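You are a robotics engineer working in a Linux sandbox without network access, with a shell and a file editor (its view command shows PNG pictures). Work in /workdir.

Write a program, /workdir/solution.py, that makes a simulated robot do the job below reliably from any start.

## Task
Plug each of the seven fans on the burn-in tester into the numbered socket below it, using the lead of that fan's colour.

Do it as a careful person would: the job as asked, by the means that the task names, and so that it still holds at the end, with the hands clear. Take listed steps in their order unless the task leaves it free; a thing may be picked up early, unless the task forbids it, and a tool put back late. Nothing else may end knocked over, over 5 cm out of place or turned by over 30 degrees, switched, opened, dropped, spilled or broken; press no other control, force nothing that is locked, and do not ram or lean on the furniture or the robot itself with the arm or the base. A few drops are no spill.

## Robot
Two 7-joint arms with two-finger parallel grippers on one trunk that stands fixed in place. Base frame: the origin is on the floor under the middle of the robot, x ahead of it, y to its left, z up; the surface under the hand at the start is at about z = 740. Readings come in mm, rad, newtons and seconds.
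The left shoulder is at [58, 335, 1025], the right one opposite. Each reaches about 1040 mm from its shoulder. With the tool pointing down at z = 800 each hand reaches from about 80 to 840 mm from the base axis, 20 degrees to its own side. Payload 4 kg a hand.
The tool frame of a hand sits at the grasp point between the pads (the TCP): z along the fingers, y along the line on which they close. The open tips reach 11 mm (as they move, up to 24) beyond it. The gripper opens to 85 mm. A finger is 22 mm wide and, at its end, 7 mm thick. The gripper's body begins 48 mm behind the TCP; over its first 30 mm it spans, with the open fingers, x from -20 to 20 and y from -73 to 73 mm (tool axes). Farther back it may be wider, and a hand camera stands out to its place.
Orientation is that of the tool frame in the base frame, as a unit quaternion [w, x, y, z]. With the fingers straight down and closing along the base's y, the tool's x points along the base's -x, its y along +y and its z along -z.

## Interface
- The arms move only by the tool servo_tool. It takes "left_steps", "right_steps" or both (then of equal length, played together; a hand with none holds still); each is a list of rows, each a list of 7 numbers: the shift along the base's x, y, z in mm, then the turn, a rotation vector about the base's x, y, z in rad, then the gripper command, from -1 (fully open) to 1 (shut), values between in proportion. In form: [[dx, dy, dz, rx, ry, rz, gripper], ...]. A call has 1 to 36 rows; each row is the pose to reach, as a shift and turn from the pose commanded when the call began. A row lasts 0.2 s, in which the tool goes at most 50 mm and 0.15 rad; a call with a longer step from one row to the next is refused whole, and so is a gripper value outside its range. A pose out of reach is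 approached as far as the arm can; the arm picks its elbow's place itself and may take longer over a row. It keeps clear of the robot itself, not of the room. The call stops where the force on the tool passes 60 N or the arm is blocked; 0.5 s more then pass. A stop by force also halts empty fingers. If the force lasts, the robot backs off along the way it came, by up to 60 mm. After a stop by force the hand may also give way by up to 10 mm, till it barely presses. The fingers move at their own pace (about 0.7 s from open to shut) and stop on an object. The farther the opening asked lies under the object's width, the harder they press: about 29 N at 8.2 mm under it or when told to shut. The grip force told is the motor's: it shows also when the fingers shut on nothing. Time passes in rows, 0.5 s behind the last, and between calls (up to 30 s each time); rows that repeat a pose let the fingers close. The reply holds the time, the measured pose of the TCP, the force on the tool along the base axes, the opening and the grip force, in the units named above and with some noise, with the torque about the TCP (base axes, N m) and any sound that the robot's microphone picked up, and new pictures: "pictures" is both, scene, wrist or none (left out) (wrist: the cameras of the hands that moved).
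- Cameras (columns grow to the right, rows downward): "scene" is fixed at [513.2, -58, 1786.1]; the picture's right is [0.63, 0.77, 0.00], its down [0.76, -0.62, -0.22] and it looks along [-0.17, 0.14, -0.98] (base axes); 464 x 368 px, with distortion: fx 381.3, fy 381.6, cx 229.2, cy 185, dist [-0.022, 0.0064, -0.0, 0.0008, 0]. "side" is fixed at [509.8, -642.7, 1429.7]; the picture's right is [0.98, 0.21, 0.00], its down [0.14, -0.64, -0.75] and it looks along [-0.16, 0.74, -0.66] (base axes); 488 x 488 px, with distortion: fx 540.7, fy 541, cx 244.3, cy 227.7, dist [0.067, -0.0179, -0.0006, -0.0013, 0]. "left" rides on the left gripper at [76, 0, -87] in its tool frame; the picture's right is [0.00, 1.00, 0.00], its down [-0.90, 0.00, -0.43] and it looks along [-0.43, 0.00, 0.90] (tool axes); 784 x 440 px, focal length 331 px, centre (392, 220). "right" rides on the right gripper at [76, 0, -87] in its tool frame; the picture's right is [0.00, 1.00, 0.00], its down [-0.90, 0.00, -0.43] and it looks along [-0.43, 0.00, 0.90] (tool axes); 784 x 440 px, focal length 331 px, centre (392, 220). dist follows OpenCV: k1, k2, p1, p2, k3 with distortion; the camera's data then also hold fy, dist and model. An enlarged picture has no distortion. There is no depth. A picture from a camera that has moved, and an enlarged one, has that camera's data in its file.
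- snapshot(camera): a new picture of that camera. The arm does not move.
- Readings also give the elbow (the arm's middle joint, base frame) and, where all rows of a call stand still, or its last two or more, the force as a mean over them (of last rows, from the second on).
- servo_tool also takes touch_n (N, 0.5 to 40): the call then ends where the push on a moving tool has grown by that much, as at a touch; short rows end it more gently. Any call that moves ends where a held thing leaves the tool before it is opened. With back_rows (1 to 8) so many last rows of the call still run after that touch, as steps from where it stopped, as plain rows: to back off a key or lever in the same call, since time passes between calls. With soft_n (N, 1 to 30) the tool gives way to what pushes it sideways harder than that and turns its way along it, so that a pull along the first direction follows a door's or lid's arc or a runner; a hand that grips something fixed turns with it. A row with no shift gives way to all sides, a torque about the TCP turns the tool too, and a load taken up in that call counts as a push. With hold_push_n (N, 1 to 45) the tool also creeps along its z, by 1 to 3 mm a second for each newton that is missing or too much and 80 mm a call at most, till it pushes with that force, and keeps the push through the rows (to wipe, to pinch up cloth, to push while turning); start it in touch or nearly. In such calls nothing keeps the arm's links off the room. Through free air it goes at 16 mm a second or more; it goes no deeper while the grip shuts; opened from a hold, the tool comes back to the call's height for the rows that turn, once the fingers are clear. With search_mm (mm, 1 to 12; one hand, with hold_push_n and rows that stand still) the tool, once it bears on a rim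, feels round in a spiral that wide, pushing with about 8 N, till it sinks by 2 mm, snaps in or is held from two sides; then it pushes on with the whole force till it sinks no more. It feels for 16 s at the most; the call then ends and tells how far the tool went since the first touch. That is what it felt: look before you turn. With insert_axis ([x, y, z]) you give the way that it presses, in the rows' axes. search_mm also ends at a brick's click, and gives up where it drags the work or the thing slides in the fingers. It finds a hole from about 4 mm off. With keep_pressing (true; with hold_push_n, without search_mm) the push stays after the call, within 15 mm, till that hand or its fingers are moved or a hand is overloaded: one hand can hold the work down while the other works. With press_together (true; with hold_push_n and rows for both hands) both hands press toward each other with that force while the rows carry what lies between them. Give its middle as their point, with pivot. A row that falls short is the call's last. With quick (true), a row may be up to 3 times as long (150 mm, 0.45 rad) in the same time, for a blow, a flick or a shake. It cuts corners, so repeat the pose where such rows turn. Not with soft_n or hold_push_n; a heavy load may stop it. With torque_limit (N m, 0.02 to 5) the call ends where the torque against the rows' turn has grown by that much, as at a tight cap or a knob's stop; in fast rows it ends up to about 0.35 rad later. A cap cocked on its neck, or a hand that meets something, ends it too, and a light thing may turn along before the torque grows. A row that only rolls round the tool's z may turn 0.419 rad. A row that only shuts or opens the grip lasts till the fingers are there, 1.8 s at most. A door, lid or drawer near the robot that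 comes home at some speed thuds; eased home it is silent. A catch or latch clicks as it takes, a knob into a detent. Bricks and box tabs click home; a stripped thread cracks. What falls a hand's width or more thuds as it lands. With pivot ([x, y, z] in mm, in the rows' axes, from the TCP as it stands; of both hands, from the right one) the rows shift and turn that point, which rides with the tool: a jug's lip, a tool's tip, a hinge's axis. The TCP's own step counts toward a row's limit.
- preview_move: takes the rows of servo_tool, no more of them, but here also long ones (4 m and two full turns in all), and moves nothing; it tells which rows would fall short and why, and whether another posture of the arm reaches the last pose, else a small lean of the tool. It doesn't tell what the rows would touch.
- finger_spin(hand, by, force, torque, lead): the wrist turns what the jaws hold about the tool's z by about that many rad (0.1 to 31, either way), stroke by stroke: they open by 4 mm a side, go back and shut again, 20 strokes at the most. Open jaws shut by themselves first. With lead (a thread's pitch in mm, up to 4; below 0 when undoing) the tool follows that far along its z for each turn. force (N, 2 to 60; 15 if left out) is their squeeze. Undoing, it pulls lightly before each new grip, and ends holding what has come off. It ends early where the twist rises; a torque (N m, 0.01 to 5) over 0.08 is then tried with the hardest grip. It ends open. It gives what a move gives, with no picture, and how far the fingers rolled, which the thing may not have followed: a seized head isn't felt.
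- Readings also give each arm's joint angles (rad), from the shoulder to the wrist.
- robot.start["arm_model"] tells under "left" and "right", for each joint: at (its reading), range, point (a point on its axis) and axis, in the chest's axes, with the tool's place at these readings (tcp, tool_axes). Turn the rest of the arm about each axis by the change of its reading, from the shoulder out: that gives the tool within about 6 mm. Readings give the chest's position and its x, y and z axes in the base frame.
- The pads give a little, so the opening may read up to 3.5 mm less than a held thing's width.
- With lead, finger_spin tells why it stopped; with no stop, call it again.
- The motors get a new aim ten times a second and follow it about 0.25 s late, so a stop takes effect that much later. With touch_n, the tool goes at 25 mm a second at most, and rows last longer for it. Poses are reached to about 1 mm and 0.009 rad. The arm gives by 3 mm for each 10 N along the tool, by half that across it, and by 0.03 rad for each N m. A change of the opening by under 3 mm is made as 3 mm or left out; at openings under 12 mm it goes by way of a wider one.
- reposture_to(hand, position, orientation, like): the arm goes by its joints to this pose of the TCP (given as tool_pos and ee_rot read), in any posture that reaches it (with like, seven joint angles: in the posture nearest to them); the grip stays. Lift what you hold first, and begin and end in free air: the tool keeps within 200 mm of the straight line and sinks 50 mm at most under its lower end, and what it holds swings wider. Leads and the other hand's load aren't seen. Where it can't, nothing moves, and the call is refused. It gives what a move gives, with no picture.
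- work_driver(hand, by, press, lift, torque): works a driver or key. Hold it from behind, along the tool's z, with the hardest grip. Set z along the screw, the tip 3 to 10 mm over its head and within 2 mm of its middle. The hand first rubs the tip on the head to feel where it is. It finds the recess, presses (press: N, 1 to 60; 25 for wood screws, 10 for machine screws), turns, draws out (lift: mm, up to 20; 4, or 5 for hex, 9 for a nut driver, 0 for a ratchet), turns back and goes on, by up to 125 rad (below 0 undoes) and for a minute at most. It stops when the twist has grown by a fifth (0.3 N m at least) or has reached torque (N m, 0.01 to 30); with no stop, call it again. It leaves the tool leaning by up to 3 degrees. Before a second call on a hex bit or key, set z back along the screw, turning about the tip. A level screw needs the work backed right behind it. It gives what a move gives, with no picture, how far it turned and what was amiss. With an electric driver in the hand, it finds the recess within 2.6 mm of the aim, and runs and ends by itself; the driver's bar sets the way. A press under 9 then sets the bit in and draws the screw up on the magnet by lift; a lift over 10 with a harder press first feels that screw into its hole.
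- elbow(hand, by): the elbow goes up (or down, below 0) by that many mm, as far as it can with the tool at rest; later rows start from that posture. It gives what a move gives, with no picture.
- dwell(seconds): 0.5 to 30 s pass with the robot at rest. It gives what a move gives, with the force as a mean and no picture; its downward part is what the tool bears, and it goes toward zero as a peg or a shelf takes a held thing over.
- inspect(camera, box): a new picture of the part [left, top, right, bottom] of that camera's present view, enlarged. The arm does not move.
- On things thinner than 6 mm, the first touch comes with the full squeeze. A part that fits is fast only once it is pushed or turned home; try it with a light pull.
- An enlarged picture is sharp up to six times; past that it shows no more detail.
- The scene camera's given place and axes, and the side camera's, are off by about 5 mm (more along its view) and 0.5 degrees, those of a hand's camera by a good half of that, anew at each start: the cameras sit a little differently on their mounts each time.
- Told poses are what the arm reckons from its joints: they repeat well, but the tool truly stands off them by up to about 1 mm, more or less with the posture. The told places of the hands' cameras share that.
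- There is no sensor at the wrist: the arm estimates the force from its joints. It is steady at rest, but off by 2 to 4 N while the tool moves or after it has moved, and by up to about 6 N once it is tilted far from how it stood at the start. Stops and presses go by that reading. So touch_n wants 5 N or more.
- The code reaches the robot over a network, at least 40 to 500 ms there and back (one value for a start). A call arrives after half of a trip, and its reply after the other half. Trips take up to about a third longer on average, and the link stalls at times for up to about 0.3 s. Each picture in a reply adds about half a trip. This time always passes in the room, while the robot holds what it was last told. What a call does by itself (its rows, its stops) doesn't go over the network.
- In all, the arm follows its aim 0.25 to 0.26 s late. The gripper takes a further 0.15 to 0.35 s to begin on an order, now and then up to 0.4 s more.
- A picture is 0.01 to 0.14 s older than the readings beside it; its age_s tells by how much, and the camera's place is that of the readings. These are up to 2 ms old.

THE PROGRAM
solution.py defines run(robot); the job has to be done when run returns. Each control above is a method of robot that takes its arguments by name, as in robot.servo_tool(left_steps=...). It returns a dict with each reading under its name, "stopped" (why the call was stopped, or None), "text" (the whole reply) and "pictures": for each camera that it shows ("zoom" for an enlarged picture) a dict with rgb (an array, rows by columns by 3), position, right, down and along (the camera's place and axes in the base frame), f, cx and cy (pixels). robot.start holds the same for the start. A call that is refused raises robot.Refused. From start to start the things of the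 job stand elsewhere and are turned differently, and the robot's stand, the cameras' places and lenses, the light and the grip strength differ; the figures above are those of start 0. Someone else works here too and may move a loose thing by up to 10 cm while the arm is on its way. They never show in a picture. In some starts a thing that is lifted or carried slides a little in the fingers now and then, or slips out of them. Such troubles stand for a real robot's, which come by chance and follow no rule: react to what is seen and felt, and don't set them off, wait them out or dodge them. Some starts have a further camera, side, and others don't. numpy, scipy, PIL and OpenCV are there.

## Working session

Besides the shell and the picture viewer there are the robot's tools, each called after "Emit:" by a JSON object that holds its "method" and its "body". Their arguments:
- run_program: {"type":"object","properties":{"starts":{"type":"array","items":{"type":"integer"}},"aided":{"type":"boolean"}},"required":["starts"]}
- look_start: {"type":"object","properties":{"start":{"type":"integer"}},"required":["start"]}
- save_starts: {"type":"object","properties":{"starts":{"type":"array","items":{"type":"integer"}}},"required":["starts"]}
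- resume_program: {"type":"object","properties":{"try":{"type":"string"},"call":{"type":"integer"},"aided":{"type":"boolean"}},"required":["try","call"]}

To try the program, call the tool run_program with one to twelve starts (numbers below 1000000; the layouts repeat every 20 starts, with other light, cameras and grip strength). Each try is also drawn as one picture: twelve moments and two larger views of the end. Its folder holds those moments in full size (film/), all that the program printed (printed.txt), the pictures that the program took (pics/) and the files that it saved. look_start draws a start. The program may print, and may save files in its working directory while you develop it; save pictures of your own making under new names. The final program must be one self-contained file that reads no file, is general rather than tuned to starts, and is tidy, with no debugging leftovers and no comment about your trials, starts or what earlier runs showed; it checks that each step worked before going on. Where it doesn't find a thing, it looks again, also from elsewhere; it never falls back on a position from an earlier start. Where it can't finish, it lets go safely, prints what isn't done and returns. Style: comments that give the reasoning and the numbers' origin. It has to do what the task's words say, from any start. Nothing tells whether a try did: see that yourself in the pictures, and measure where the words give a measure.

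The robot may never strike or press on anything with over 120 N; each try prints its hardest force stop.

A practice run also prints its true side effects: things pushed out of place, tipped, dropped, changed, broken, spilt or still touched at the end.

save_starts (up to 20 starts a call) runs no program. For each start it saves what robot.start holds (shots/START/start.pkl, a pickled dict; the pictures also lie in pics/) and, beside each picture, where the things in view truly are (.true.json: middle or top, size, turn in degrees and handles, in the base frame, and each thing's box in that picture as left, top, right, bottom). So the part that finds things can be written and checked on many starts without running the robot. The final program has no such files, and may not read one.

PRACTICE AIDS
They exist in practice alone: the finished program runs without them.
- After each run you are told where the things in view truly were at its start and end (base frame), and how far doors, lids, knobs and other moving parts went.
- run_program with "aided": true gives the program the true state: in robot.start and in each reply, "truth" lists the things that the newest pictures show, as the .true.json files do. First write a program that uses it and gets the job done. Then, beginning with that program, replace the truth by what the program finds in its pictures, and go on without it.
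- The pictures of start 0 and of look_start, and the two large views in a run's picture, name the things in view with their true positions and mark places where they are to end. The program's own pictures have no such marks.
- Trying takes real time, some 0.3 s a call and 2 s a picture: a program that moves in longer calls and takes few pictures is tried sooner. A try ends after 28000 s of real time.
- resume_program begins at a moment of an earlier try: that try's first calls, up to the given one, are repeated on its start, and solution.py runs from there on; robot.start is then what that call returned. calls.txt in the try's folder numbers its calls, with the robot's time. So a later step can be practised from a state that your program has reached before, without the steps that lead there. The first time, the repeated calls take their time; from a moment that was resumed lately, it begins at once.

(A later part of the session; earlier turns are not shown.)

```bash
cd /workdir && cat src/b_view.py src/c_plug.py
```

```text
# ---------------------------------------------------------------- pictures

class View:
    """A hand-camera picture, placed in the frame given by `origin` and `axes`.

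    `mount` corrects the camera's told pose: a shift and a turn in its own axes.
    """

    def __init__(self, picture, mount, origin, axes):
        self.picture = picture #D
        self.rgb = picture["rgb"]
        self.focal = picture["f"]
        self.centre = np.array([picture["cx"], picture["cy"]]) - 0.5  # to pixel indices
        told = np.array([picture["right"], picture["down"], picture["along"]])
        self.place = (picture["position"] + mount[:3] @ told - origin) @ axes
        self.axes = Rotation.from_rotvec(mount[3:]).as_matrix() @ told @ axes
        self.strengths = {}

    def pixels(self, points):
        seen = (np.asarray(points, float) - self.place) @ self.axes.T
        return self.centre + self.focal * seen[..., :2] / np.maximum(seen[..., 2:], 1e-3)

    def on_plane(self, pixels, axis, value):
        """The points seen at these pixels whose coordinate `axis` is `value`."""
        flat = (np.asarray(pixels, float) - self.centre) / self.focal
        rays = flat @ self.axes[:2] + self.axes[2]
        return self.place + rays * ((value - self.place[axis]) / rays[..., axis:axis + 1])

    def scale(self, point):
        """Pixels per mm at a point."""
        return self.focal / max((np.asarray(point) - self.place) @ self.axes[2], 1.0)

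    def shows(self, point, margin):
        u, v = self.pixels(point)
        rows, columns = self.rgb.shape[:2]
        return margin < u < columns - margin and margin < v < rows - margin

    def sample(self, image, points):
        return read_pixels(image, self.pixels(points))

    def strength(self, colour):
        """How strongly each pixel shows a lead's colour, in grey levels.

        It is linear in the pixel's values, so a blurred edge stays in its place.
        """
        if colour not in self.strengths:
            rgb = cv2.GaussianBlur(self.rgb.astype(np.float32), (0, 0), 0.6)
            level = 2 * rgb.min(2) - rgb.max(2) if HUES[colour] is None else chroma(rgb, HUES[colour])[0]
            self.strengths[colour] = level.astype(np.float32)
        return self.strengths[colour]

    def masks(self):
        """Per colour, 0 to 1: whether a pixel shows that lead rather than the green table."""
        hue, saturation, value = cv2.split(cv2.cvtColor(self.rgb.astype(np.float32), cv2.COLOR_RGB2HSV))
        table = (abs(hue - 155) < 40) & (saturation > 0.12) & (value > 35)
        table[:8, :8] = True    # never empty
        brightness = np.percentile(value[table], 60)
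        # The weakest lead has as much chroma as the table has brightness, white is twice
        # as bright and green three times as green; the steps lie about half way.
        steps = {"white": 1.3 * brightness,
                 "green": max(1.9 * np.percentile(self.strength("green")[table], 60), 0.35 * brightness)}
        strongest = np.max([self.strength(colour) for colour in HUES if HUES[colour]], axis=0)
        masks = {}
        for colour in HUES:
            strength = self.strength(colour)
            mask = ramp(strength / steps.get(colour, 0.55 * brightness), 0.75, 1.25)
            masks[colour] = (mask * (strength >= strongest)).astype(np.float32)
        return masks


def read_pixels(image, pixels):
    pixels = pixels.astype(np.float32)
    return cv2.remap(image, pixels[..., 0], pixels[..., 1], cv2.INTER_LINEAR)


def chroma(rgb, hue):
    """The parts of a colour's chroma along a hue and across it."""
    a = rgb[..., 0] - (rgb[..., 1] + rgb[..., 2]) / 2
    b = (rgb[..., 1] - rgb[..., 2]) * 0.866
    cos, sin = np.cos(np.radians(hue)), np.sin(np.radians(hue))
    return a * cos + b * sin, b * cos - a * sin


def grid(xs, ys, zs):
    """Points of a plane along the axes: two ranges and one number."""
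    return np.stack(np.meshgrid(xs, ys, zs, indexing="ij"), -1).squeeze()


# -------------------------------------------------------------- the tester

def find_panel_edge(views):
    """Place and yaw of the long edge between the dark panel and the light top.

    The views are in the base frame. Returns None unless most of the edge shows.
    """
    images = []
    for view in views:
        light = np.log(cv2.GaussianBlur(view.rgb.min(2).astype(np.float32), (0, 0), 1) + 15)
        valid = np.ones_like(light)
        valid[268:] = 0     # the open fingers begin at this row
        images.append(np.dstack([light * valid, valid]))
    plane = grid(np.arange(-250, 300, 2.0), np.arange(-600, 700, 2.0), 0.0)
    best_score, best = 0.25, None    # an edge seen whole scores up to 0.6
    for yaw in np.radians(np.arange(-15, 15.1, 0.5)):
        points = plane @ turn(yaw).T + [550, 0, TABLE_Z + PANEL_TOP]
        total = sum(view.sample(image, points) for view, image in zip(views, images))
        seen = total[..., 1] > 0.99
        light = total[..., 0] / np.maximum(total[..., 1], 1e-3)
        rise = np.where(seen[8:] & seen[:-8], np.clip(light[8:] - light[:-8], 0, 1) - 0.4, 0)
        score = cv2.blur(rise, (int(PANEL_LENGTH / 2), 7), borderType=cv2.BORDER_CONSTANT)
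        i, j = np.unravel_index(score.argmax(), score.shape)
        if score[i, j] > best_score:
            origin = points[i + 4, j] - turn(yaw) @ [0, PANEL_MIDDLE, PANEL_TOP]
            best_score, best = score[i, j], (origin, yaw)
    return best


def match_hole(view, hole, reach_y, reach_z):
    """Where an empty socket or port really shows, as a pixel, or None.

    The upright face round the expected place is resampled and compared with a
    drawing: a white frame and a bright rim round a socket, a dark slot for a port.
    """
    if not view.shows(hole, 12):
        return None
    step = 0.25
    is_socket = hole[2] < PANEL_TOP
    half_y, half_z = (18.0, 14.5) if is_socket else (8.0, 6.0)

    def face(y, z):
        return grid(0.0, np.arange(-y, y + step / 2, step), np.arange(-z, z + step / 2, step))

    def box(width, height):
        inside = ramp([width / 2, height / 2] - abs(face(half_y, half_z)[..., 1:]), -step / 2, step / 2)
        return inside.prod(-1)

    if is_socket:
        drawing = box(31, 26) - box(28.6, 24) + box(14.6, 6.8) - 1.3 * box(13.4, 5.6)
    else:
        drawing = -box(9.5, 3.7)
    per_mm = np.linalg.norm(view.pixels(hole + np.eye(3)[1:]) - view.pixels(hole), axis=1)
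    blur = 0.7 / per_mm / step      # the camera blurs by about 0.7 px
    drawing = cv2.GaussianBlur(drawing.astype(np.float32), (0, 0), sigmaX=blur[1], sigmaY=blur[0])
    seen = view.sample(view.rgb.astype(np.float32).mean(2), hole + face(half_y + reach_y, half_z + reach_z))
    fit = cv2.matchTemplate(seen, drawing, cv2.TM_CCOEFF_NORMED)
    i, j = np.unravel_index(fit.argmax(), fit.shape)
    inner = 0 < i < fit.shape[0] - 1 and 0 < j < fit.shape[1] - 1
    if not inner or fit[i, j] < (0.7 if is_socket else 0.82):
        return None
    shift = [0, (i + peak_offset(*fit[i - 1:i + 2, j])) * step - reach_y,
             (j + peak_offset(*fit[i, j - 1:j + 2])) * step - reach_z]
    return view.pixels(hole + shift)


def adjust_camera(pictures, origin, yaw):
    """Fit the camera's mount and the tester's pose to the holes in several pictures.

    Returns the mount, the origin, the yaw and how many holes fit within a pixel.
    """
    holes = np.vstack([SOCKETS, PORTS])
    start = np.r_[np.zeros(6), origin, yaw]
    # Mount: a good half of 5 mm and 0.5 degrees (data sheet). Tester: the rough find.
    spread = np.r_[3, 3, 3, 0.006, 0.006, 0.006, 10, 20, 10, 0.03]

    def views(x):
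        return [View(picture, x[:6], x[6:9], turn(x[9])) for picture in pictures]

    def misses(x):
        return np.concatenate([(view.pixels(holes[list(found)]) - np.reshape(list(found.values()), (-1, 2)))
                               for view, found in zip(views(x), sightings)])

    x = start
    for reach_y, reach_z, noise in ((25, 14, 2.0), (6, 6, 0.5), (3, 3, 0.3)):
        sightings = [{n: pixel for n, hole in enumerate(holes)
                      if (pixel := match_hole(view, hole, reach_y, reach_z)) is not None}
                     for view in views(x)]
        x = robust_solve(lambda x: misses(x).ravel() / noise, x, start, spread, 8)
    return x[:6], x[6:9], x[9], int((np.linalg.norm(misses(x), axis=1) < 1).sum())


def fan_colours(views):
    """The colour name of each fan, read beside its port; every name is used once."""
    cost = np.zeros((7, 7))
    for i, port in enumerate(PORTS):
        # The empty port shows, so nothing hides that end face.
        clear = [view for view in views if match_hole(view, port, 3, 3) is not None]
        if not clear:
            raise Trouble(f"fan {i + 1} was not seen")
        patch = port + grid(0.0, [-9.0, -7.0, 7.0, 9.0], [-3.0, 0.0, 3.0, 6.0])
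        rgb = np.median([view.sample(view.rgb, patch) for view in clear], axis=(0, 1, 2))
        for j, hue in enumerate(HUES.values()):
            along, across = chroma(rgb / rgb.max(), hue or 0)
            wanted = 0.0 if hue is None else 0.4    # the fans are pastel
            cost[i, j] = (along - wanted) ** 2 + across ** 2
    return [list(HUES)[j] for j in linear_sum_assignment(cost)[1]]


# --------------------------------------------------------------- the plugs

def ring(x, width, height, radius):
    """Corner points of a rounded rectangle across a plug's axis."""
    arc = np.linspace(0, np.pi / 2, 4)
    corner = np.c_[width / 2 - radius + radius * np.cos(arc), height / 2 - radius + radius * np.sin(arc)]
    points = np.vstack([corner * sign for sign in ([1, 1], [1, -1], [-1, 1], [-1, -1])])
    return np.c_[np.full(len(points), x), points]


CORD, SLEEVE = 3.6, 5.6     # thickness of the cord, and of the sleeve between it and a plug's body


class Kind:
    """A plug's shape, measured in enlarged pictures. Its frame sits in the middle
    of the coloured body, with x toward the metal tip."""

    def __init__(self, name, length, width, height, tip, holes):
        self.name, self.length, self.width, self.height = name, length, width, height
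        self.tip, self.holes = tip, holes
        front = self.front = length / 2
        self.body = np.vstack([ring(front, width - 1, height - 1, 2.3), ring(front - 0.5, width, height, 2.8),
                               ring(2 - front, width, height, 2.8), ring(-front, width - 4, height - 2.4, 2.2)])
        self.sleeve = np.vstack([ring(-front, SLEEVE, SLEEVE, 2.8), ring(-front - 8, 4.6, 4.6, 2.3)])
        self.cord = np.vstack([ring(-front - 8, CORD, CORD, 1.8), ring(-front - 16, CORD, CORD, 1.8)])
        self.metal = np.vstack([ring(front, width - 4.5, height / 2, 1), ring(front + tip, width - 4.5, height / 2, 1)])


WIDE = Kind("wide", 24.0, 17.0, 9.2, 8.5, SOCKETS)
SMALL = Kind("small", 22.0, 12.5, 8.3, 6.5, PORTS)


@dataclass
class Plug:
    colour: str
    kind: Kind
    pose: np.ndarray        # x, y, z, yaw, pitch, roll
    quality: float = 0.0    # the share of its outline that the pictures confirmed

    @property
    def rotation(self):
        return turn(*self.pose[3:])

    def points(self, own):
        """Points given in the plug's own frame."""
        return np.asarray(own, float) @ self.rotation.T + self.pose[:3]


def outline(view, plug):
    """Points round a plug's outline in its own frame, with the picture's outward normals."""
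    parts = []
    for corners, count in ((plug.kind.body, 72), (plug.kind.sleeve, 20)):
        pixels = view.pixels(plug.points(corners))
        order = cv2.convexHull(pixels.astype(np.float32), returnPoints=False)[:, 0]
        order = np.r_[order, order[0]]
        sides = np.diff(pixels[order], axis=0)
        lengths = np.linalg.norm(sides, axis=1)
        ends = np.cumsum(lengths)
        along = (np.arange(count) + 0.5) * ends[-1] / count
        side = np.searchsorted(ends, along)
        share = (1 - (ends[side] - along) / lengths[side])[:, None]
        points = corners[order[side]] * (1 - share) + corners[order[side + 1]] * share
        normals = sides[side][:, ::-1] * [1, -1] / lengths[side, None]
        parts.append((points, normals, pixels[order].astype(np.float32)))
    kept = []
    for (points, normals, _), (_, _, other) in (parts, parts[::-1]):
        # No edge shows where body, sleeve and cord run into each other.
        margin = 0.7 * view.scale(plug.pose[:3])
        free = np.array([cv2.pointPolygonTest(other, tuple(p), True) < -margin
                         for p in view.pixels(plug.points(points))])
        free &= points[:, 0] > -plug.kind.front - 7.9
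        kept.append((points[free], normals[free]))
    return [np.vstack(part) for part in zip(*kept)]


def find_edges(view, plug, reach, held):
    """Look along each outline normal, `reach` mm either way, for the colour's end.

    Returns the outline points, their normals, the edges' pixels, and which were found.
    """
    points, normals = outline(view, plug)
    if held:    # the pads mirror the plug's colour, so its sides show no true edge
        free = abs(points[:, 1]) < plug.kind.width / 2 - 0.8
        points, normals = points[free], normals[free]
    pixels = view.pixels(plug.points(points))
    strength = view.strength(plug.colour)
    half = max(reach * view.scale(plug.pose[:3]), 1.5)
    steps = np.arange(-np.ceil(half) - 2.5, np.ceil(half) + 2.6, 0.5)
    profile = read_pixels(strength, pixels[:, None] + steps[:, None] * normals[:, None])
    fall = profile[:, :-4] - profile[:, 4:]     # over two pixels
    offsets = steps[2:-2]
    best = 3 + (fall * np.exp(-0.5 * (offsets / half) ** 2))[:, 3:-3].argmax(1)
    rows = np.arange(len(best))
    top = grid(np.linspace(-8, 8, 5), np.linspace(-3, 3, 3), plug.kind.height / 2)
    level = np.median(view.sample(strength, plug.points(top)))
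    found = (fall[rows, best] > max(0.1 * level, 6)) & (profile[rows, best + 7] < 0.7 * profile[rows, best - 3])
    fine = np.clip(peak_offset(fall[rows, best - 1], fall[rows, best], fall[rows, best + 1]), -1, 1)
    return points, normals, pixels + (offsets[best] + 0.5 * fine)[:, None] * normals, found


def fit_plug(views, guess, spread, held=False):
    """Refine a plug's pose on its outline in the views; `spread` says how far
    each number of the guess may be off."""
    plug = Plug(guess.colour, guess.kind, guess.pose)

    def misses(pose):
        moved = Plug(plug.colour, plug.kind, pose)
        return [((view.pixels(moved.points(points)) - pixels) * normals).sum(1)[found] / view.scale(pose[:3])
                for view, (points, normals, pixels, found) in zip(views, edges)]

    for reach in (3.0, 1.5, 0.8):
        edges = [find_edges(view, plug, reach, held) for view in views]
        # Neighbouring edge points err alike, about 16 of them; so the guess counts 16 times.
        plug.pose = robust_solve(lambda pose: np.concatenate(misses(pose)) / (0.15 * reach),
                                 plug.pose, guess.pose, np.array(spread) / 4, 4)
    plug.quality = min((abs(miss) < max(0.5, 0.8 / view.scale(plug.pose[:3]))).sum() / max(len(edge[0]), 1)
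                       for view, miss, edge in zip(views, misses(plug.pose), edges))
    return plug


def raised(view, plug, height):
    """The plug at another height, where this view shows it in the same place."""
    place = view.on_plane(view.pixels(plug.pose[:3]), 2, height)
    return Plug(plug.colour, plug.kind, np.r_[place, plug.pose[3:]])


LYING = [10, 10, 0.4, 0.6, 0.04, 0.04]      # how far a guessed pose on the table may be off,
PROPPED = [10, 10, 5, 0.6, 0.04, 0.04]      # one on top of a seated plug,
IN_HOLE = [3, 1, 0.3, 0.02, 0.02, 0.02]     # and one in a socket or port
GOOD = 0.55                                 # outline share from which a plug counts as seen
SURE = 0.85                                 # and from which no other pose need be tried


def paint(view, plug, parts, corner, shape):
    """A plug's parts as this view shows them on a 1 mm map of the plane z = 4."""
    image = np.zeros(shape, np.uint8)
    for part in parts:
        flat = view.on_plane(view.pixels(plug.points(part)), 2, 4.0)[:, 1::-1] - corner[::-1]
        cv2.fillConvexPoly(image, cv2.convexHull(np.round(flat * 8).astype(np.int32)), 1, shift=3)
    return image


class Map:
    """The table below the camera as one view shows it, a pixel to the mm."""

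    def __init__(self, view, seated):
        self.view, self.seated = view, seated
        self.corner = np.round(view.place[:2] - [110, 165])
        self.points = grid(self.corner[0] + np.arange(290), self.corner[1] + np.arange(330), 4.0)
        before_panel = self.points[..., 0] < -1
        self.masks = {colour: view.sample(mask, self.points) * before_panel for colour, mask in view.masks().items()}
        self.anything = np.max(list(self.masks.values()), axis=0)
        for plug in seated:
            self.masks[plug.colour][self.silhouette(plug, 2)] = 0

    def covers(self, plug):
        """Whether a plug lies in the part that shows well: under 30 degrees from plumb."""
        return abs(plug.pose[1] - self.view.place[1]) < 135 and all(
            self.view.shows(end, 14) for end in plug.points([[-22, 0, 0], [14, 0, 0]]))

    def silhouette(self, plug, margin):
        kind = plug.kind
        image = paint(self.view, plug, (kind.metal, kind.body, kind.sleeve, kind.cord),
                      self.corner, self.anything.shape)
        return cv2.dilate(image, np.ones((2 * margin + 1,) * 2, np.uint8)) > 0

    def cord(self, first, last):
        """Points along the cord between a lead's plugs: the cheapest way across the map. Its own
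        colour costs least, bare table most; it may be hidden by other leads or out of view."""
        unseen = 1 - self.view.sample(np.ones(self.view.rgb.shape[:2], np.float32), self.points)
        own = cv2.blur(self.masks[first.colour], (3, 3))
        cost = np.select([own > 0.05, unseen > 0.5, cv2.blur(self.anything, (3, 3)) > 0.05],
                         [2 - own, 3, 15], 100)[::2, ::2]
        node = np.arange(cost.size).reshape(cost.shape)
        steps = ((node[1:], node[:-1], 1), (node[:, 1:], node[:, :-1], 1),
                 (node[1:, 1:], node[:-1, :-1], 1.4), (node[1:, :-1], node[:-1, 1:], 1.4))
        a, b, length = np.hstack([[a.ravel(), b.ravel(), np.full(a.size, length)] for a, b, length in steps])
        a, b = a.astype(np.int32), b.astype(np.int32)
        graph = coo_array((length * (cost.flat[a] + cost.flat[b]), (a, b)), shape=(cost.size,) * 2)
        points = self.points[::2, ::2].reshape(-1, 3)
        start, goal = (np.linalg.norm(self.view.pixels(points) - self.view.pixels(plug.points(plug.kind.cord).mean(0)),
                                      axis=1).argmin() for plug in (first, last))
        before = dijkstra(graph, directed=False, indices=start, return_predecessors=True)[1]
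        way = [goal]
        while way[-1] != start:
            way.append(before[way[-1]])
        return points[way[3:-3]] * [1, 1, 0.6]     # the first 6 mm go between the fingers anyway

    def underpasses(self, first, last, colour):
        """The points of a lead's cord at which the lead of this colour lies across its whole width."""
        way = gaussian_filter1d(np.repeat(self.cord(first, last), 4, axis=0), 8, axis=0, mode="nearest")
        across = np.cross(np.gradient(way, axis=0), [0, 0, 1])
        across /= np.linalg.norm(across, axis=1, keepdims=True) + 1e-9
        cuts = way[:, None] + np.arange(-5, 6)[:, None] * across[:, None]
        own, other = (self.read(self.masks[name], cuts).sum(1) for name in (first.colour, colour))
        return way[(own < CORD / 3) & (other > CORD / 2)]

    def plugs(self, colour, kinds):
        """The plugs of a colour that lie on the table, by kind."""
        own = self.masks[colour]
        # A plug fills a 10 mm square; a cord, 3.6 mm thick, fills less than half of it.
        thick = cv2.GaussianBlur(cv2.blur(own, (10, 10)), (0, 0), 2)
        # Another lead may lie across a plug, so it counts neither for nor against.
        evidence = np.pad(np.maximum(own, 0.5 * self.anything), 45).astype(np.float32)
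        fits = []
        for _ in range(4):
            i, j = np.unravel_index(thick.argmax(), thick.shape)
            if thick[i, j] < 0.55:
                break
            cv2.circle(thick, (int(j), int(i)), 13, 0, -1)
            for kind in kinds:
                guesses = self.guess_poses(colour, kind, evidence[i:i + 91, j:j + 91], self.points[i, j])
                fits += map(self.fit, guesses)
        found = {}
        for plug in sorted(fits, key=lambda plug: -plug.quality - 0.3 * self.has_cord(plug)):
            apart = all(np.linalg.norm(plug.pose[:2] - other.pose[:2]) > 11 for other in found.values())
            if apart and plug.quality > GOOD and self.covers(plug):
                found.setdefault(plug.kind, plug)
        return found

    def fit(self, guess):
        """Refine a guess. A dropped plug may rest on a seated one, where it looks larger."""
        flat = fit_plug([self.view], guess, LYING)
        if flat.quality > SURE or not self.seated:
            return flat
        propped = fit_plug([self.view], raised(self.view, guess, SOCKETS[0, 2]), PROPPED)
        return propped if propped.quality > SURE else flat

    def has_cord(self, plug):
        """0 to 1: whether a cord runs on from the sleeve. It tells the plug's ends apart."""
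        behind = plug.points(grid(-plug.kind.front - np.array([11, 14, 17]), np.arange(-3, 4), 0.0))
        return self.read(self.masks[plug.colour], behind).max(1).mean()

    def read(self, image, points):
        """A map's values where the view shows these points."""
        flat = self.view.on_plane(self.view.pixels(points), 2, 4.0)
        return read_pixels(image, flat[..., 1::-1] - self.corner[::-1])

    def guess_poses(self, colour, kind, window, middle):
        """The pose whose silhouette best covers a 91 mm window's colour, and
        the best one that points the other way."""
        scored = []
        for yaw in np.radians(np.arange(-180, 180, 15)):
            plug = Plug(colour, kind, np.array([middle[0], middle[1], kind.height / 2, yaw, 0, 0]))
            inside = paint(self.view, plug, (kind.body, kind.sleeve, kind.cord), middle[:2] - 36, (73, 73))
            around = cv2.dilate(inside, np.ones((7, 7), np.uint8)) - inside
            kernel = inside / max(inside.sum(), 1) - around / max(around.sum(), 1)
            score = cv2.matchTemplate(window, kernel.astype(np.float32), cv2.TM_CCORR)
            plug.pose[:2] += np.array(np.unravel_index(score.argmax(), score.shape)) - 9
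            scored.append((score.max(), plug))
        ranked = [plug for score, plug in sorted(scored, key=lambda pair: -pair[0]) if score > 0.45]
        return ranked[:1] + [plug for plug in ranked if np.cos(plug.pose[3] - ranked[0].pose[3]) < 0][:1]
```

```bash
cd /workdir && cat src/d_arm.py src/e_room.py src/z_dev.py build.py; cat sum.sh; cat pushes.py
```

```text
# ---------------------------------------------------------------- the arms

class Arm:
    """One arm and its camera. Poses are in the tester's frame as this arm sees it
    (the base frame until the tester is found). The hand's axes are those of the
    tester when the fingers point down and close along y."""

    def __init__(self, robot, side):
        self.robot, self.side = robot, side
        self.sign = 1 if side == "left" else -1
        self.reply = robot.start
        self.origin, self.axes = np.zeros(3), np.eye(3)
        self.mount = np.zeros(6)
        self.gap = FULL_OPENING     # the opening last asked for
        self.load = None            # the held plug, with its place and rotation in the hand

    def reading(self, name):
        return np.array(self.reply[f"{self.side}_{name}"])

    @property
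    def place(self):
        return (self.reading("tool_pos") - self.origin) @ self.axes

    @property
    def rotation(self):
        w, x, y, z = self.reading("ee_rot")
        return self.axes.T @ Rotation.from_quat([x, y, z, w]).as_matrix() @ TOOL_DOWN

    @property
    def force(self):
        return self.reading("force") @ self.axes

    def play(self, shifts, turns, pictures="none", **options):
        """One call of servo_tool; returns whether it ran to its end."""
        grip = 1 - 2 * self.gap / FULL_OPENING
        rows = [[*map(float, self.axes @ shift), *map(float, self.axes @ spin), float(grip)]
                for shift, spin in zip(shifts, turns)]
        try:
            self.reply = self.robot.servo_tool(**{f"{self.side}_steps": rows}, pictures=pictures, **options)
        except self.robot.Refused as refusal:
            raise Trouble(f"a move was refused ({refusal})") from refusal
        watch(self) #D
        return not self.reply["stopped"]

    def shift(self, by, spin=np.zeros(3), step=40.0, rest=0, **options):
        """Go straight on from the commanded pose, then stand for `rest` rows."""
        count = int(max(np.linalg.norm(by) / step, np.linalg.norm(spin) / 0.12)) + 1
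        shares = np.r_[np.arange(1, count + 1) / count, np.ones(rest)]
        return self.play(np.outer(shares, by), np.outer(shares, spin), **options)

    def move(self, place, rotation=None, **options):
        """Go straight to a pose; returns whether nothing stopped the hand."""
        spin = np.zeros(3) if rotation is None else Rotation.from_matrix(rotation @ self.rotation.T).as_rotvec()
        return self.shift(place - self.place, spin, **options)

    def reach(self, place, rotation=None, **options):
        """Go straight to a pose that has to be free."""
        if not self.move(place, rotation, **options) or np.linalg.norm(self.place - place) > 6:
            raise Trouble(f"the {self.side} hand did not get to {np.round(place)}")

    def travel(self, place, rotation, height, **options):
        """Go to a pose by way of a level path at `height` or above."""
        if self.place[2] < height - 5:
            self.reach([*self.place[:2], height])
        if place[2] < height - 5:
            self.reach([*place[:2], height], rotation)
        self.reach(place, rotation, **options)

    def set_gap(self, gap):
        """Open or shut the fingers; returns the opening that they reach."""
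        self.gap = gap
        self.shift(np.zeros(3), rest=2)
        return float(self.reading("opening"))

    def unwind(self):
        """Change to the posture with the wrist flipped and the elbow out. It leaves the last
        joint in the middle of its range; in the usual one the hand cannot turn both ways."""
        for x, y, height in ((480, 330, 310), (480, 230, 330), (450, 430, 310), (500, 280, 360)):
            try:
                self.reply = self.robot.reposture_to(
                    hand=self.side, position=[x, y * self.sign, TABLE_Z + height], orientation=[0, 0, 1, 0],
                    like=[-0.6, 0.5, -1.0, 1.5, -2.6, -1.4, -0.5])
                log('unwound', self.side, x, y, self.reading('joint angles'), self.reply['time']) #D
                return
            except self.robot.Refused:
                continue
        print(f"The {self.side} arm keeps its posture.")

    def hold(self, plug):
        """Note where the held plug is now."""
        self.load = plug, (plug.pose[:3] - self.place) @ self.rotation, self.rotation.T @ plug.rotation

    @property
    def held(self):
        """The held plug, if it has not slid in the fingers."""
        plug, offset, rotation = self.load
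        pose = np.r_[self.place + self.rotation @ offset, angles(self.rotation @ rotation)]
        return Plug(plug.colour, plug.kind, pose)

    def holds(self):
        return self.load is not None and self.reading("opening") > 2

    def carry(self, pose):
        """Take the held plug straight to a pose, feeling for anything that holds it back."""
        _, offset, rotation = self.load
        hand = turn(*pose[3:]) @ rotation.T
        free = self.move(pose[:3] - hand @ offset, hand, touch_n=10)
        if not self.holds():
            raise Trouble("it slipped out of the fingers")
        if not free or np.linalg.norm(self.held.pose[:3] - pose[:3]) > 6:
            raise Trouble("something held it back")

    def release(self):
        """Open the fingers by 4.5 mm a side, little enough to spare the neighbours."""
        self.load = None
        self.set_gap(max(float(self.reading("opening")) + 9, 14))

    def view(self, picture=None):
        """The last reply's picture, or the one given, as a View."""
        return View(picture or self.reply["pictures"][self.side], self.mount, self.origin, self.axes)

    def close_up(self, point, width, height):
        """An enlarged picture of `width` by `height` px round a point."""
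        camera = self.place + self.rotation @ TOOL_DOWN @ CAMERA_PLACE
        x, y, z = CAMERA_AXES @ TOOL_DOWN @ self.rotation.T @ (point - camera)
        half = np.array([width, height]) // 2
        middle = np.clip(CAMERA_CENTRE + CAMERA_FOCAL * np.array([x, y]) / z, half, 2 * CAMERA_CENTRE - half)
        box = [int(edge) for edge in (*(middle - half), *(middle + half))]
        return self.view(self.robot.inspect(camera=self.side, box=box)["pictures"]["zoom"])


# ---------------------------------------------------- room for the fingers

CLEAR = 150.0       # TCP height at which the fingers pass over the fans (97 high) and the cords
LOW = 125.0         # the same for a hand that is level and nearly shut
ROOMY = 1.5         # least room asked round the fingers; poses are reached to about 1 mm
MAX_YAW = 1.4       # turned farther, the hand's camera would swing over the fans

PANEL = grid(0.0, np.arange(-1, 1, 0.005) * PANEL_LENGTH / 2 + PANEL_MIDDLE,
             np.linspace(10, PANEL_TOP, 5)).reshape(-1, 3)


@dataclass
class Grip:
    number: int
    place: np.ndarray
    rotation: np.ndarray
    gap: float      # the opening on the way down
    firm: bool      # whether the plug can be pushed home with it

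    def room(self, points):
        """The least distance from points to the fingers and the space between them.

        The fingers' outline is measured in pictures. It widens upward, so a grip
        that has room also has it on the way down.
        """
        x, y, z = ((points - self.place) @ self.rotation).T
        height = z + FINGER_REACH
        half_x = np.interp(height, [22, 37, 45], [FINGER_WIDTH / 2, 14, 20])
        half_y = self.gap / 2 + np.interp(height, [22, 37, 51], [FINGER_THICKNESS, 14, 32])
        return np.max([abs(x) - half_x, abs(y) - half_y, -height], axis=0).min(initial=99)


def grips(plug):
    """Ways to take a plug by its sides, the best first."""
    kind = plug.kind
    backward = np.cos(plug.pose[3]) < 0
    # A seated plug is flush with the face round its hole, so the fingers stay 3 mm behind its front.
    least = FINGER_WIDTH / 2 + 3 - kind.front
    ways = [(back, play, 0.0) for back in (least, least + 3, least + 6) for play in (9, 5)]
    # The fingers square a plug that lies askew between them.
    ways += [(back, 11, skew) for back in (least, least + 5) for skew in (-0.25, 0.25)]
    # By its rear end a plug can at least be moved.
    ways += [(back, 5, 0.0) for back in (kind.front, kind.front + 5)]
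    for number, (back, play, skew) in enumerate(ways):
        roll = -plug.pose[5] if backward else plug.pose[5]
        rotation = turn(plug.pose[3] + skew + np.pi * backward, 0.0, roll)
        middle = plug.points([-back, 0, 0])
        # The lower tip ends 1.5 mm over the table; a raised plug is taken at its own height.
        height = max(1.5 + abs(rotation[2, 1]) * ((kind.width + play) / 2 + FINGER_THICKNESS), middle[2] - 5)
        place = middle + rotation[:, 2] * (FINGER_REACH + height - middle[2])
        yield Grip(number, place, rotation, kind.width + play, firm=back < kind.front and not backward)


def best_grip(plug, hard, cords, missed=()):
    """The first grip that has room, else the one with most. Hard things count
    first; a grip that has missed comes last among those that they allow."""
    return max(grips(plug), key=lambda grip: (min(grip.room(hard), 0), grip.number not in missed,
                                              min(grip.room(hard), ROOMY), min(grip.room(cords) - CORD / 2, ROOMY)))


def solid(plug):
    """Points along the upper edges of a plug's body, tip and sleeve."""
    kind = plug.kind
    along = np.arange(-kind.front - 8, kind.front + kind.tip, 2.0)
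    half = np.where(along < -kind.front, SLEEVE, np.where(along > kind.front, kind.width - 4.5, kind.width)) / 2
    return plug.points(np.vstack([np.c_[along, half * side, np.minimum(half, kind.height / 2)] for side in (-1, 0, 1)]))


# ---------------------------------------------------------------- the leads

LAG = 42.0          # how far one plug may go ahead before the springy cord splays the other
FRONT = -48.0       # the x at which a plug waits before the panel, with room for the turned hand
ASIDE = 4.0         # a small plug waits this far left of its port; seating the wide one draws it right
SHIFTS = 8          # a walk from 200 mm back takes five shifts


class End:
    """One end of a lead, and what is known of it."""

    def __init__(self, number, colour, kind):
        self.number, self.colour, self.kind, self.hole = number, colour, kind, kind.holes[number]
        self.home = Plug(colour, kind, np.r_[self.hole - [kind.front, 0, 0], 0, 0, 0])
        self.seated = False
        self.lying = None                       # the loose plug, as last seen
        self.near = np.r_[-70, self.hole[1]]    # where to look for it first
        self.missed = set()                     # numbers of the grips that failed where it lies

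    def __str__(self):
        return f"the {self.kind.name} plug of the {self.colour} lead"

    @property
    def plug(self):
        return self.home if self.seated else self.lying

    def laid_at(self, x, y):
        return Plug(self.colour, self.kind, np.array([x, y, self.kind.height / 2, 0, 0, 0]))

    @property
    def offset(self):
        """The loose plug's x, and how far it lies to the left of its hole."""
        return self.lying.pose[:2] - [0, self.hole[1]]

    @property
    def bulk(self):
        """Points that the fingers have to keep off. A seated plug's cord stands out level
        for some 40 mm; a finger that hooked it would pull the plug out."""
        if self.seated:
            return np.vstack([solid(self.home), self.hole + grid(np.arange(-70, -30, 3), [-3, 3], 0).reshape(-1, 3)])
        return solid(self.lying) if self.lying else np.zeros((0, 3))


class Lead:
    def __init__(self, number, colour):
        self.number, self.colour = number, colour
        self.middle = (SOCKETS[number, 1] + PORTS[number, 1]) / 2    # the y of its lane
        self.wide, self.small = self.ends = End(number, colour, WIDE), End(number, colour, SMALL)
        self.cord = np.zeros((0, 3))    # points of it on the table, as last seen
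        self.failures = 0               # since its last step that worked
        self.shifts = 0                 # how often one of its plugs was only laid elsewhere
        self.unlinks = 0                # how often it was to be freed from its left neighbour

    @property
    def loose(self):
        return [end for end in self.ends if not end.seated]

    @property
    def flat(self):
        """Whether both plugs are known to lie on the table."""
        return all(end.lying for end in self.ends)

    def claims(self, point):
        """How deep a point lies in the ground that this lead covers, or will sweep on the way to its lane."""
        corners = [place for end in self.ends for place in (end.lying.pose[:2], [FRONT, end.hole[1]])]
        ground = cv2.convexHull(np.vstack([self.cord[:, :2], *corners]).astype(np.float32))
        return cv2.pointPolygonTest(ground, (float(point[0]), float(point[1])), True)

    def wishes(self):
        """The plugs that should go to their lanes next, each with the x to go to."""
        if not self.flat or self.shifts >= SHIFTS:
            return []
        (wide_x, wide_y), (small_x, small_y) = self.wide.offset, self.small.offset
        small_waits = small_x > FRONT - 12 and abs(small_y - ASIDE) < 8
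        wide_lags = wide_x + LAG < FRONT - 10
        # The lanes are 40 mm apart. A plug waits until the other has left its lane, so the cord isn't crossed.
        wishes = []
        if (abs(wide_y) > 10 or wide_lags) and small_y < 12:
            wishes.append((self.wide, min(small_x + LAG, FRONT)))
        if not small_waits and (wide_y > -10 or small_y >= 12):
            wishes.append((self.small, min(wide_x + LAG, FRONT)))
        return wishes




import pickle
np.set_printoptions(precision=2, suppress=True, linewidth=200)
_kept = []
_count = [0]
def log(*a):
    print(*[round(float(x), 2) if isinstance(x, (float, np.floating)) else x for x in a], file=open('trace.txt', 'a'))
def keep(tag, **k):
    _kept.append((tag, k))
    with open('kept.pkl', 'ab') as f: pickle.dump((tag, k), f)
def sketch(view, plugs, tag, cords=()):
    im = np.ascontiguousarray(view.rgb[..., ::-1])
    for p in (plugs if isinstance(plugs, list) else [plugs]):
        for part in (p.kind.body, p.kind.sleeve, p.kind.metal):
            cv2.polylines(im, [(cv2.convexHull(view.pixels(p.points(part)).astype(np.float32)) * 16).astype(np.int32)], True, (0, 0, 255), 1, cv2.LINE_AA, 4)
    for c in cords:
        for u, v in view.pixels(c)[::3]: cv2.circle(im, (int(round(u)), int(round(v))), 1, (0, 0, 0), -1)
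    _count[0] += 1
    cv2.imwrite(f's{_count[0]:03d}_{tag}.jpg', im); log(f'   -> s{_count[0]:03d}')
def watch(arm):
    q = arm.reading('joint angles')
    if arm.origin.any() and (q[1] < 0.15 or abs(q[[0, 2, 4, 6]]).max() > 2.95 or q[3] > 2.5 or q[5] > -0.15): log('   JOINTS', arm.side, arm.reading('tool_pos'), q)
import sys,re,glob
final=len(sys.argv)>1 and sys.argv[1]=='final'
parts=sorted(glob.glob('/workdir/src/[a-y]_*.py'))
t=''.join(open(p).read() for p in parts)
if final: t=''.join(l for l in t.splitlines(True) if not l.rstrip().endswith('#D'))
else: t+=open('/workdir/src/z_dev.py').read()
open('/workdir/solution.py','w').write(t); compile(t,'solution.py','exec'); print(len(t.splitlines()),'lines')
#!/bin/bash
for d in $(ls -d runs/$1_* | sort -t t -k3 -n); do echo "## $d  moves $(grep -c MOVE $d/trace.txt) picks $(grep -c ===== $d/trace.txt) looks $(grep -c '^look' $d/trace.txt)"; grep 'FAULT\|TROUBLE\|^END\|JOINTS\|touched\|let go\|CHECK' $d/trace.txt | sed 's/  */ /g; s/\[ /[/g; s/the \(wide\|small\) plug of the \([a-z]*\) lead/\2-\1/g' | cut -c1-170 | uniq -c | head -${2:-14}; done
import re,sys,glob
for d in sorted(glob.glob('runs/'+sys.argv[1])):
    cur=[]
    for l in open(d+'/trace.txt'):
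        if l.startswith('====='): head=l.strip(); cur=[]; held=''
        if l.startswith('held'): held=re.sub(r'\s+',' ',l.strip())
        if l.startswith('   push'):
            n=list(map(float,re.findall(r'-?\d+\.?\d*',l))); cur.append(f'{n[0]:.0f}:({n[1]:.1f},{n[2]:.1f},{n[3]:.1f})F({n[4]:.0f},{n[5]:.0f},{n[6]:.0f})'+('' if 'None' in l else '*'))
        if l.startswith('rest') and ('False' in l or (len(sys.argv)>2 and sys.argv[2] in head)): print(d[5:],head[10:40],held); print('   ',' '.join(cur)); print('   ',re.sub(r'\s+',' ',l))
```

```bash
cd /workdir && python pushes.py '027_*' ; echo; python pushes.py '024_*'; echo; python pushes.py '026_*'; python pushes.py '023_*'; python pushes.py '027_start34' 'small'
```

```text
027_start26 wide plug of the blue lead lef held 1.0 [ 0.03 1.07 0.28 -0. -0.01 0. ]
    9:(4.6,0.3,-0.1)F(-10,1,2) 12:(12.1,0.5,-0.2)F(-3,0,-1) 15:(12.2,0.5,-0.2)F(-7,1,1) 18:(13.0,0.2,0.0)F(-12,2,2) 21:(13.9,0.4,0.0)F(-15,1,3) 24:(14.0,0.4,0.0)F(-20,2,4) 27:(14.0,0.4,0.0)F(-26,2,8) 30:(14.0,0.4,0.0)F(-32,3,10)
    rest False [ 2.17 0.02 0.78 -0.01 -0. -0. ] [-3.6 -0. -1.4] 
027_start34 small plug of the white lead r held 0.67 [ 0.07 0.41 0.45 -0. -0.01 0.01]
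    7:(2.1,-0.3,0.5)F(-7,-3,3) 10:(2.2,-0.3,0.5)F(-11,-3,4) 13:(2.3,-0.2,0.5)F(-15,-5,5) 16:(2.5,-0.1,0.5)F(-21,-6,6) 19:(2.8,0.2,0.2)F(-25,-7,7) 22:(3.5,0.1,-0.6)F(-31,-8,7) 25:(5.2,0.4,-2.1)F(-32,-9,6)
    rest False [-4.2 -0.38 0.06 0. 0. 0. ] [ 0.19 -0.9 -0.9 ] 
027_start34 small plug of the white lead r held 0.61 [-0.07 0.34 0.13 -0. 0.01 -0. ]
    7:(2.5,0.2,0.1)F(-10,-3,2) 10:(2.6,0.2,0.2)F(-14,-3,3) 13:(2.8,0.4,0.1)F(-20,-5,5) 16:(2.9,0.5,0.0)F(-24,-6,6) 19:(3.4,0.5,-0.5)F(-27,-7,6) 22:(3.8,0.9,-1.1)F(-30,-6,7) 25:(5.9,0.7,-2.3)F(-34,-6,5)
    rest False [-4.39 0.51 0.58 0. 0. 0. ] [-0.99 1.31 -1.2 ] 
027_start34 small plug of the white lead r held 0.61 [ 0.03 0.16 0.61 0. -0. 0.01]
    8:(3.7,0.3,-0.3)F(-9,-1,3) 11:(3.8,0.3,-0.3)F(-13,-1,4) 14:(4.0,0.3,-0.2)F(-20,-3,7) 17:(4.0,0.5,-0.4)F(-23,-4,7) 20:(4.2,0.7,-0.4)F(-27,-4,8) 23:(4.9,0.7,-0.7)F(-32,-4,7)
    rest False [-5.82 0.19 0.15 -0. -0. -0. ] [-0.7 -0.4 2. ] 


023_start18 wide plug of the white lead  r held 0.61 [-0.03 0.32 0.21 -0. 0. 0. ]
    10:(5.3,0.4,0.9)F(-10,-2,4) 13:(6.7,0.3,0.7)F(-13,-1,5) 16:(14.8,-0.4,7.3)F(-3,-1,-1)
    rest False [2.91 0.29 8.14 0. 0. 0. ] [-1.8 0.1 -1.4] 
023_start18 small plug of the blue lead  l held 1.0 [-0.02 -0.8 -0.67 0. -0.01 0. ]
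    7:(4.4,-0.2,0.1)F(-7,-1,2) 10:(10.6,-0.3,7.8)F(1,0,2)
    rest False [ 1.13 -0.11 7.92 -0. -0. 0.01] [1.4 0.2 1.3] 
023_start3 wide plug of the white lead  r held 0.93 [-0.08 0.82 -0.57 -0. -0.01 0. ]
    9:(4.4,0.6,0.5)F(-7,-0,4) 12:(5.9,1.0,0.7)F(-11,0,5) 15:(13.6,-0.4,8.0)F(-4,-0,0)
    rest False [ 2.74 -0.49 8.26 -0. 0. 0. ] [-1.5 0.3 -0.7] 
023_start3 small plug of the blue lead  l held 1.0 [-0.07 0.38 -0.11 -0. 0. -0. ]
    7:(4.3,-0.2,-0.5)F(-8,-0,1) 10:(10.3,0.4,7.9)F(0,-1,-0)
    rest False [ 1.35 -0.01 8.34 -0. -0. -0.01] [ 0.1 -0.5 -0.4] 
023_start3 small plug of the blue lead  l 
    1:(0.1,0.0,0.0)F(-1,-0,2) 4:(0.2,0.0,0.1)F(-6,0,4) 7:(1.3,-0.1,0.5)F(-10,0,5) 10:(1.7,-0.2,0.6)F(-13,1,6) 13:(2.0,-0.2,0.7)F(-18,2,7) 16:(2.4,-0.1,0.8)F(-24,3,9) 19:(3.1,-0.1,0.3)F(-27,3,10) 22:(5.4,0.2,-1.0)F(-29,5,10)
    rest False [ 1.34 -0.82 -1.4 0.05 0.01 0. ] [-2.2 -1.5 0. ] 
027_start34 small plug of the pink lead le held 1.0 [-0.09 -0.68 -0.68 0. -0. 0. ]
    8:(4.9,-0.4,1.1)F(-7,-1,1) 11:(6.4,-0.4,0.7)F(-11,-1,4) 14:(7.3,-0.4,0.8)F(-14,-1,5) 17:(10.7,-0.1,0.9)F(-15,-1,4)*
    rest True [ 0.22 0.49 0.61 -0. -0. -0.01] [-1.9 -1. -1.8] 
027_start34 small plug of the blue lead le held 1.0 [ 0.13 -0.69 0.39 0. -0.02 0. ]
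    7:(4.1,-0.8,-0.4)F(-7,-0,1) 10:(5.7,-0.9,-0.3)F(-10,-0,3) 13:(6.3,-0.9,-0.3)F(-14,-0,4) 16:(10.2,-0.7,-0.3)F(-12,-1,4)*
    rest True [ 0.51 0.08 0.4 0.01 0.01 -0. ] [-2.5 -1.9 0.2] 
027_start34 small plug of the yellow lead  held 1.0 [-0.01 -0.99 0.09 0. -0.01 -0. ]
    7:(3.7,0.8,0.5)F(-6,-2,1) 10:(4.4,0.7,0.9)F(-10,-1,2) 13:(5.9,0.5,0.8)F(-13,-2,2) 16:(9.6,0.2,0.8)F(-11,-2,2)*
    rest True [ 0.62 -0.16 0.56 0. 0. -0.01] [-0. -2.8 -1.1] 
027_start34 small plug of the green lead l held 1.0 [ 0.02 -0.69 -0.15 0. -0.01 -0. ]
    7:(3.2,-0.4,-0.4)F(-6,-1,1) 10:(3.5,-0.4,-0.3)F(-11,-1,2) 13:(5.3,-0.2,-0.1)F(-15,0,2) 16:(9.3,-0.1,-0.4)F(-12,-1,2)*
    rest True [ 0.29 -0.04 0.23 -0. 0. 0. ] [-0.7 -2.7 -1.8] 
027_start34 small plug of the purple lead  held 1.0 [-0.02 -0.52 -0.27 -0. -0.01 -0. ]
    7:(4.0,-0.1,0.2)F(-7,0,1) 10:(4.2,-0.2,0.3)F(-12,2,2) 13:(4.4,-0.1,0.4)F(-16,2,4) 16:(5.3,-0.1,0.6)F(-19,5,7) 19:(10.6,0.3,0.5)F(-18,5,2)*
    rest True [ 0.74 0.1 0.47 -0. -0. 0.01] [-6.2 -0.1 -2.3] 
027_start34 small plug of the white lead r held 0.67 [ 0.07 0.41 0.45 -0. -0.01 0.01]
    7:(2.1,-0.3,0.5)F(-7,-3,3) 10:(2.2,-0.3,0.5)F(-11,-3,4) 13:(2.3,-0.2,0.5)F(-15,-5,5) 16:(2.5,-0.1,0.5)F(-21,-6,6) 19:(2.8,0.2,0.2)F(-25,-7,7) 22:(3.5,0.1,-0.6)F(-31,-8,7) 25:(5.2,0.4,-2.1)F(-32,-9,6)
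    rest False [-4.2 -0.38 0.06 0. 0. 0. ] [ 0.19 -0.9 -0.9 ] 
027_start34 small plug of the white lead r held 0.61 [-0.07 0.34 0.13 -0. 0.01 -0. ]
    7:(2.5,0.2,0.1)F(-10,-3,2) 10:(2.6,0.2,0.2)F(-14,-3,3) 13:(2.8,0.4,0.1)F(-20,-5,5) 16:(2.9,0.5,0.0)F(-24,-6,6) 19:(3.4,0.5,-0.5)F(-27,-7,6) 22:(3.8,0.9,-1.1)F(-30,-6,7) 25:(5.9,0.7,-2.3)F(-34,-6,5)
    rest False [-4.39 0.51 0.58 0. 0. 0. ] [-0.99 1.31 -1.2 ] 
027_start34 small plug of the orange lead  held 1.0 [-0.09 0.55 -0.49 0.01 -0. -0. ]
    7:(2.7,-0.1,-0.1)F(-8,-1,2) 10:(2.9,-0.2,0.0)F(-12,-2,3) 13:(5.1,-1.0,0.2)F(-14,-4,5) 16:(9.2,-0.9,0.2)F(-15,-4,5)*
    rest True [-0.38 -0.49 0.12 -0.01 0. -0. ] [-2.01 -2.19 -0.2 ] 
027_start34 small plug of the white lead r held 0.61 [ 0.03 0.16 0.61 0. -0. 0.01]
    8:(3.7,0.3,-0.3)F(-9,-1,3) 11:(3.8,0.3,-0.3)F(-13,-1,4) 14:(4.0,0.3,-0.2)F(-20,-3,7) 17:(4.0,0.5,-0.4)F(-23,-4,7) 20:(4.2,0.7,-0.4)F(-27,-4,8) 23:(4.9,0.7,-0.7)F(-32,-4,7)
    rest False [-5.82 0.19 0.15 -0. -0. -0. ] [-0.7 -0.4 2. ] 
027_start34 small plug of the white lead r held 0.61 [ 0.05 0.35 0.48 -0. -0.01 0. ]
    8:(3.3,0.5,0.5)F(-11,-3,2) 11:(3.6,0.4,0.5)F(-15,-5,6) 14:(3.8,0.3,0.7)F(-21,-6,7) 17:(4.1,0.3,0.6)F(-24,-8,8) 20:(10.4,-0.5,-0.1)F(-16,-5,5)*
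    rest True [ 0.18 -1.14 -0.16 0. -0. -0. ] [-0.81 -0.89 0.1 ] 
```

```bash
cd /workdir && ls runs/027_start34 | head -20; head -5 runs/027_start34/calls.txt; wc -l runs/027_start34/calls.txt; grep -n "=====" runs/027_start34/trace.txt | tail -12; cat runs/027_start34/printed.txt | head -30
```

```text
calls.txt
film
film.png
kept.pkl
pics
printed.txt
s001_look.jpg
s002_look.jpg
s003_look.jpg
s004_look.jpg
s005_hover.jpg
s006_look.jpg
s007_look.jpg
s008_hover.jpg
s009_look.jpg
s010_hover.jpg
s011_look.jpg
s012_look.jpg
s013_hover.jpg
s014_look.jpg
1 2.1 s servo_tool
2 4.3 s servo_tool
3 17.5 s reposture_to
4 27.6 s reposture_to
5 28.9 s servo_tool
649 runs/027_start34/calls.txt
223:===== the wide plug of the blue lead left 522.1
237:===== the wide plug of the pink lead left 549.4
251:===== the small plug of the pink lead left 578.3
265:===== the small plug of the blue lead left 608.1
279:===== the small plug of the yellow lead left 638.0
293:===== the small plug of the green lead left 667.7
307:===== the small plug of the purple lead left 697.8
322:===== the small plug of the white lead right 742.9
342:===== the small plug of the white lead right 808.7
362:===== the small plug of the orange lead right 875.2
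376:===== the small plug of the white lead right 905.2
395:===== the small plug of the white lead right 968.1
Trouble with the orange lead: the fingers met something on their way down.
Trouble with the white lead: it did not snap in.
Trouble with the white lead: it did not snap in.
Trouble with the white lead: it did not snap in.
All seven fans are plugged in.
```

```bash
cd /workdir && cat > stat_push.py <<'E'
import re,sys,glob,numpy as np
rows=[]
for d in sorted(glob.glob('runs/02[0-7]_*')):
    if '023' in d: continue
    cur=[]
    try: L=open(d+'/trace.txt').readlines()
    except: continue
    for l in L:
        if l.startswith('====='): head=l.strip(); cur=[]; q=None
        if l.startswith('held'): q=float(l.split()[1])
        if l.startswith('   push'):
            n=list(map(float,re.findall(r'-?\d+\.?\d*',l))); cur.append(n[:7])
        if l.startswith('rest') and 'True' in l and q is not None:
            n=list(map(float,re.findall(r'-?\d+\.?\d*',l)))
            c=np.array(cur); k=c[:,4].argmin()
            rows.append(('white' in head,'small' in head,'left' in head,q,n[0],n[1],n[2],c[k,4],c[k,5],c[k,6],len(c)))
R=np.array(rows,float); np.set_printoptions(precision=2,suppress=True,linewidth=200)
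print(len(R))
for w in (0,1):
  for s in (0,1):
    for lf in (0,1):
      m=(R[:,0]==w)&(R[:,1]==s)&(R[:,2]==lf)
      if m.sum(): print('white' if w else 'other','small' if s else 'wide','left' if lf else 'right',m.sum(),'q',R[m,3].mean().round(2),R[m,3].min(),'rest',R[m,4:7].mean(0),R[m,4:7].std(0),'F',R[m,7:10].mean(0),R[m,7].min(), 'corr y', np.corrcoef(R[m,5],R[m,8]/-R[m,7])[0,1].round(2))
E
python stat_push.py
```

```text
660
other wide right 113 q 1.0 1.0 rest [-0.08  0.18  0.46] [0.38 0.26 0.3 ] F [-15.57  -2.96   5.8 ] -19.9 corr y 0.06
other wide left 173 q 1.0 0.72 rest [-0.09 -0.1   0.44] [0.35 0.26 0.28] F [-15.12   1.19   6.31] -18.81 corr y 0.05
other small right 111 q 1.0 0.7 rest [0.41 0.22 0.33] [0.51 0.3  0.31] F [-15.72  -2.79   4.49] -28.9 corr y 0.03
other small left 170 q 1.0 0.92 rest [ 0.4  -0.15  0.33] [0.38 0.39 0.31] F [-15.13   1.94   4.92] -23.91 corr y 0.14
white wide right 47 q 0.62 0.14 rest [-0.38  0.22  0.69] [1.2  0.27 0.34] F [-15.65  -2.57   6.43] -23.9 corr y -0.04
white small right 46 q 0.62 0.57 rest [0.33 0.19 0.72] [0.47 0.38 0.35] F [-15.58  -2.68   5.49] -24.93 corr y 0.03
```

```bash
cd /workdir && grep -n "calib" runs/027_start34/trace.txt; sed -n 322,342p runs/027_start34/trace.txt; awk '$2>742 && $2<790' runs/027_start34/calls.txt
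```

```text
4:calib [-0.82  3.44  2.1  -0.   -0.   -0.  ] [485.   148.87 739.98] 0.01 25
5:calib [-2.85  0.92  3.15 -0.01 -0.    0.01] [484.52 152.28 737.31] 0.37 21
===== the small plug of the white lead right 742.9
hover 1.0 [ -42.97 -196.94    4.33   -0.13    0.01    0.02] 
   -> s078
grip 0 [-3.   -0.   21.54] [-0.13 -0.    0.02] 21.5 True 8.69 15.29
shut 12.3 [ 0.11 -1.52  0.83] [-2.62 -3.28  3.7 ]
held 0.67 [ 0.07  0.41  0.45 -0.   -0.01  0.01]
   -> s079
   push 7.0 [ 2.1  -0.31  0.5 ] [-6.62 -2.66  3.2 ] None
   push 10.0 [ 2.2  -0.31  0.5 ] [-11.32  -3.33   4.3 ] None
   push 13.0 [ 2.3  -0.21  0.5 ] [-14.83  -4.6    5.1 ] None
   push 16.0 [ 2.5  -0.12  0.5 ] [-21.14  -6.06   6.2 ] None
   push 19.0 [2.8  0.18 0.2 ] [-24.75  -7.14   7.  ] None
   push 22.0 [ 3.5   0.08 -0.6 ] [-30.85  -7.5    7.2 ] None
   push 25.0 [ 5.2   0.37 -2.1 ] [-32.46  -8.59   6.3 ] None
rest False [-4.2  -0.38  0.06  0.    0.    0.  ] [ 0.19 -0.9  -0.9 ]
failed the small plug of the white lead None
lay [ -48. -196.] 0.0
TROUBLE white it did not snap in
look right -90 -197.67 whS(-42,1,-10,q1.00) orS(-35,-2,-11,q0.99)
   -> s080
===== the small plug of the white lead right 808.7
441 742.9 s servo_tool
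442 744.3 s servo_tool
443 747.5 s servo_tool
444 747.7 s inspect
445 749.4 s servo_tool
446 751.1 s servo_tool
447 752.7 s servo_tool
448 756.5 s servo_tool
449 757.5 s servo_tool
450 757.7 s inspect
451 761.4 s servo_tool
452 762.3 s servo_tool
453 763.7 s servo_tool
454 764.8 s servo_tool
455 765.8 s servo_tool
456 766.8 s servo_tool
457 767.9 s servo_tool
458 768.9 s servo_tool
459 769.9 s servo_tool
460 772.0 s servo_tool
461 772.8 s servo_tool
462 776.5 s servo_tool
463 779.6 s servo_tool
464 781.3 s servo_tool
465 782.8 s servo_tool
466 784.2 s servo_tool
467 786.9 s servo_tool
```

```bash
cd /workdir && cat > solution.py <<'E'
import numpy as np
def run(robot):
    r=robot.start
    def show(t,r): print(t,r['time'],r['right_tool_pos'],r['right_force'],r['right_opening'],r.get('heard'),r['stopped'])
    show('start',r)
    r=robot.servo_tool(right_steps=[[0,0,0,0,0,0,1]]*3,pictures='none',hold_push_n=25,search_mm=3,insert_axis=[1,0.006,0])
    show('search',r); print(r['text'])
    r=robot.servo_tool(right_steps=[[0,0,0,0,0,0,1]]*3,pictures='wrist')
    show('after',r)
E
```

```text
(no output)
```

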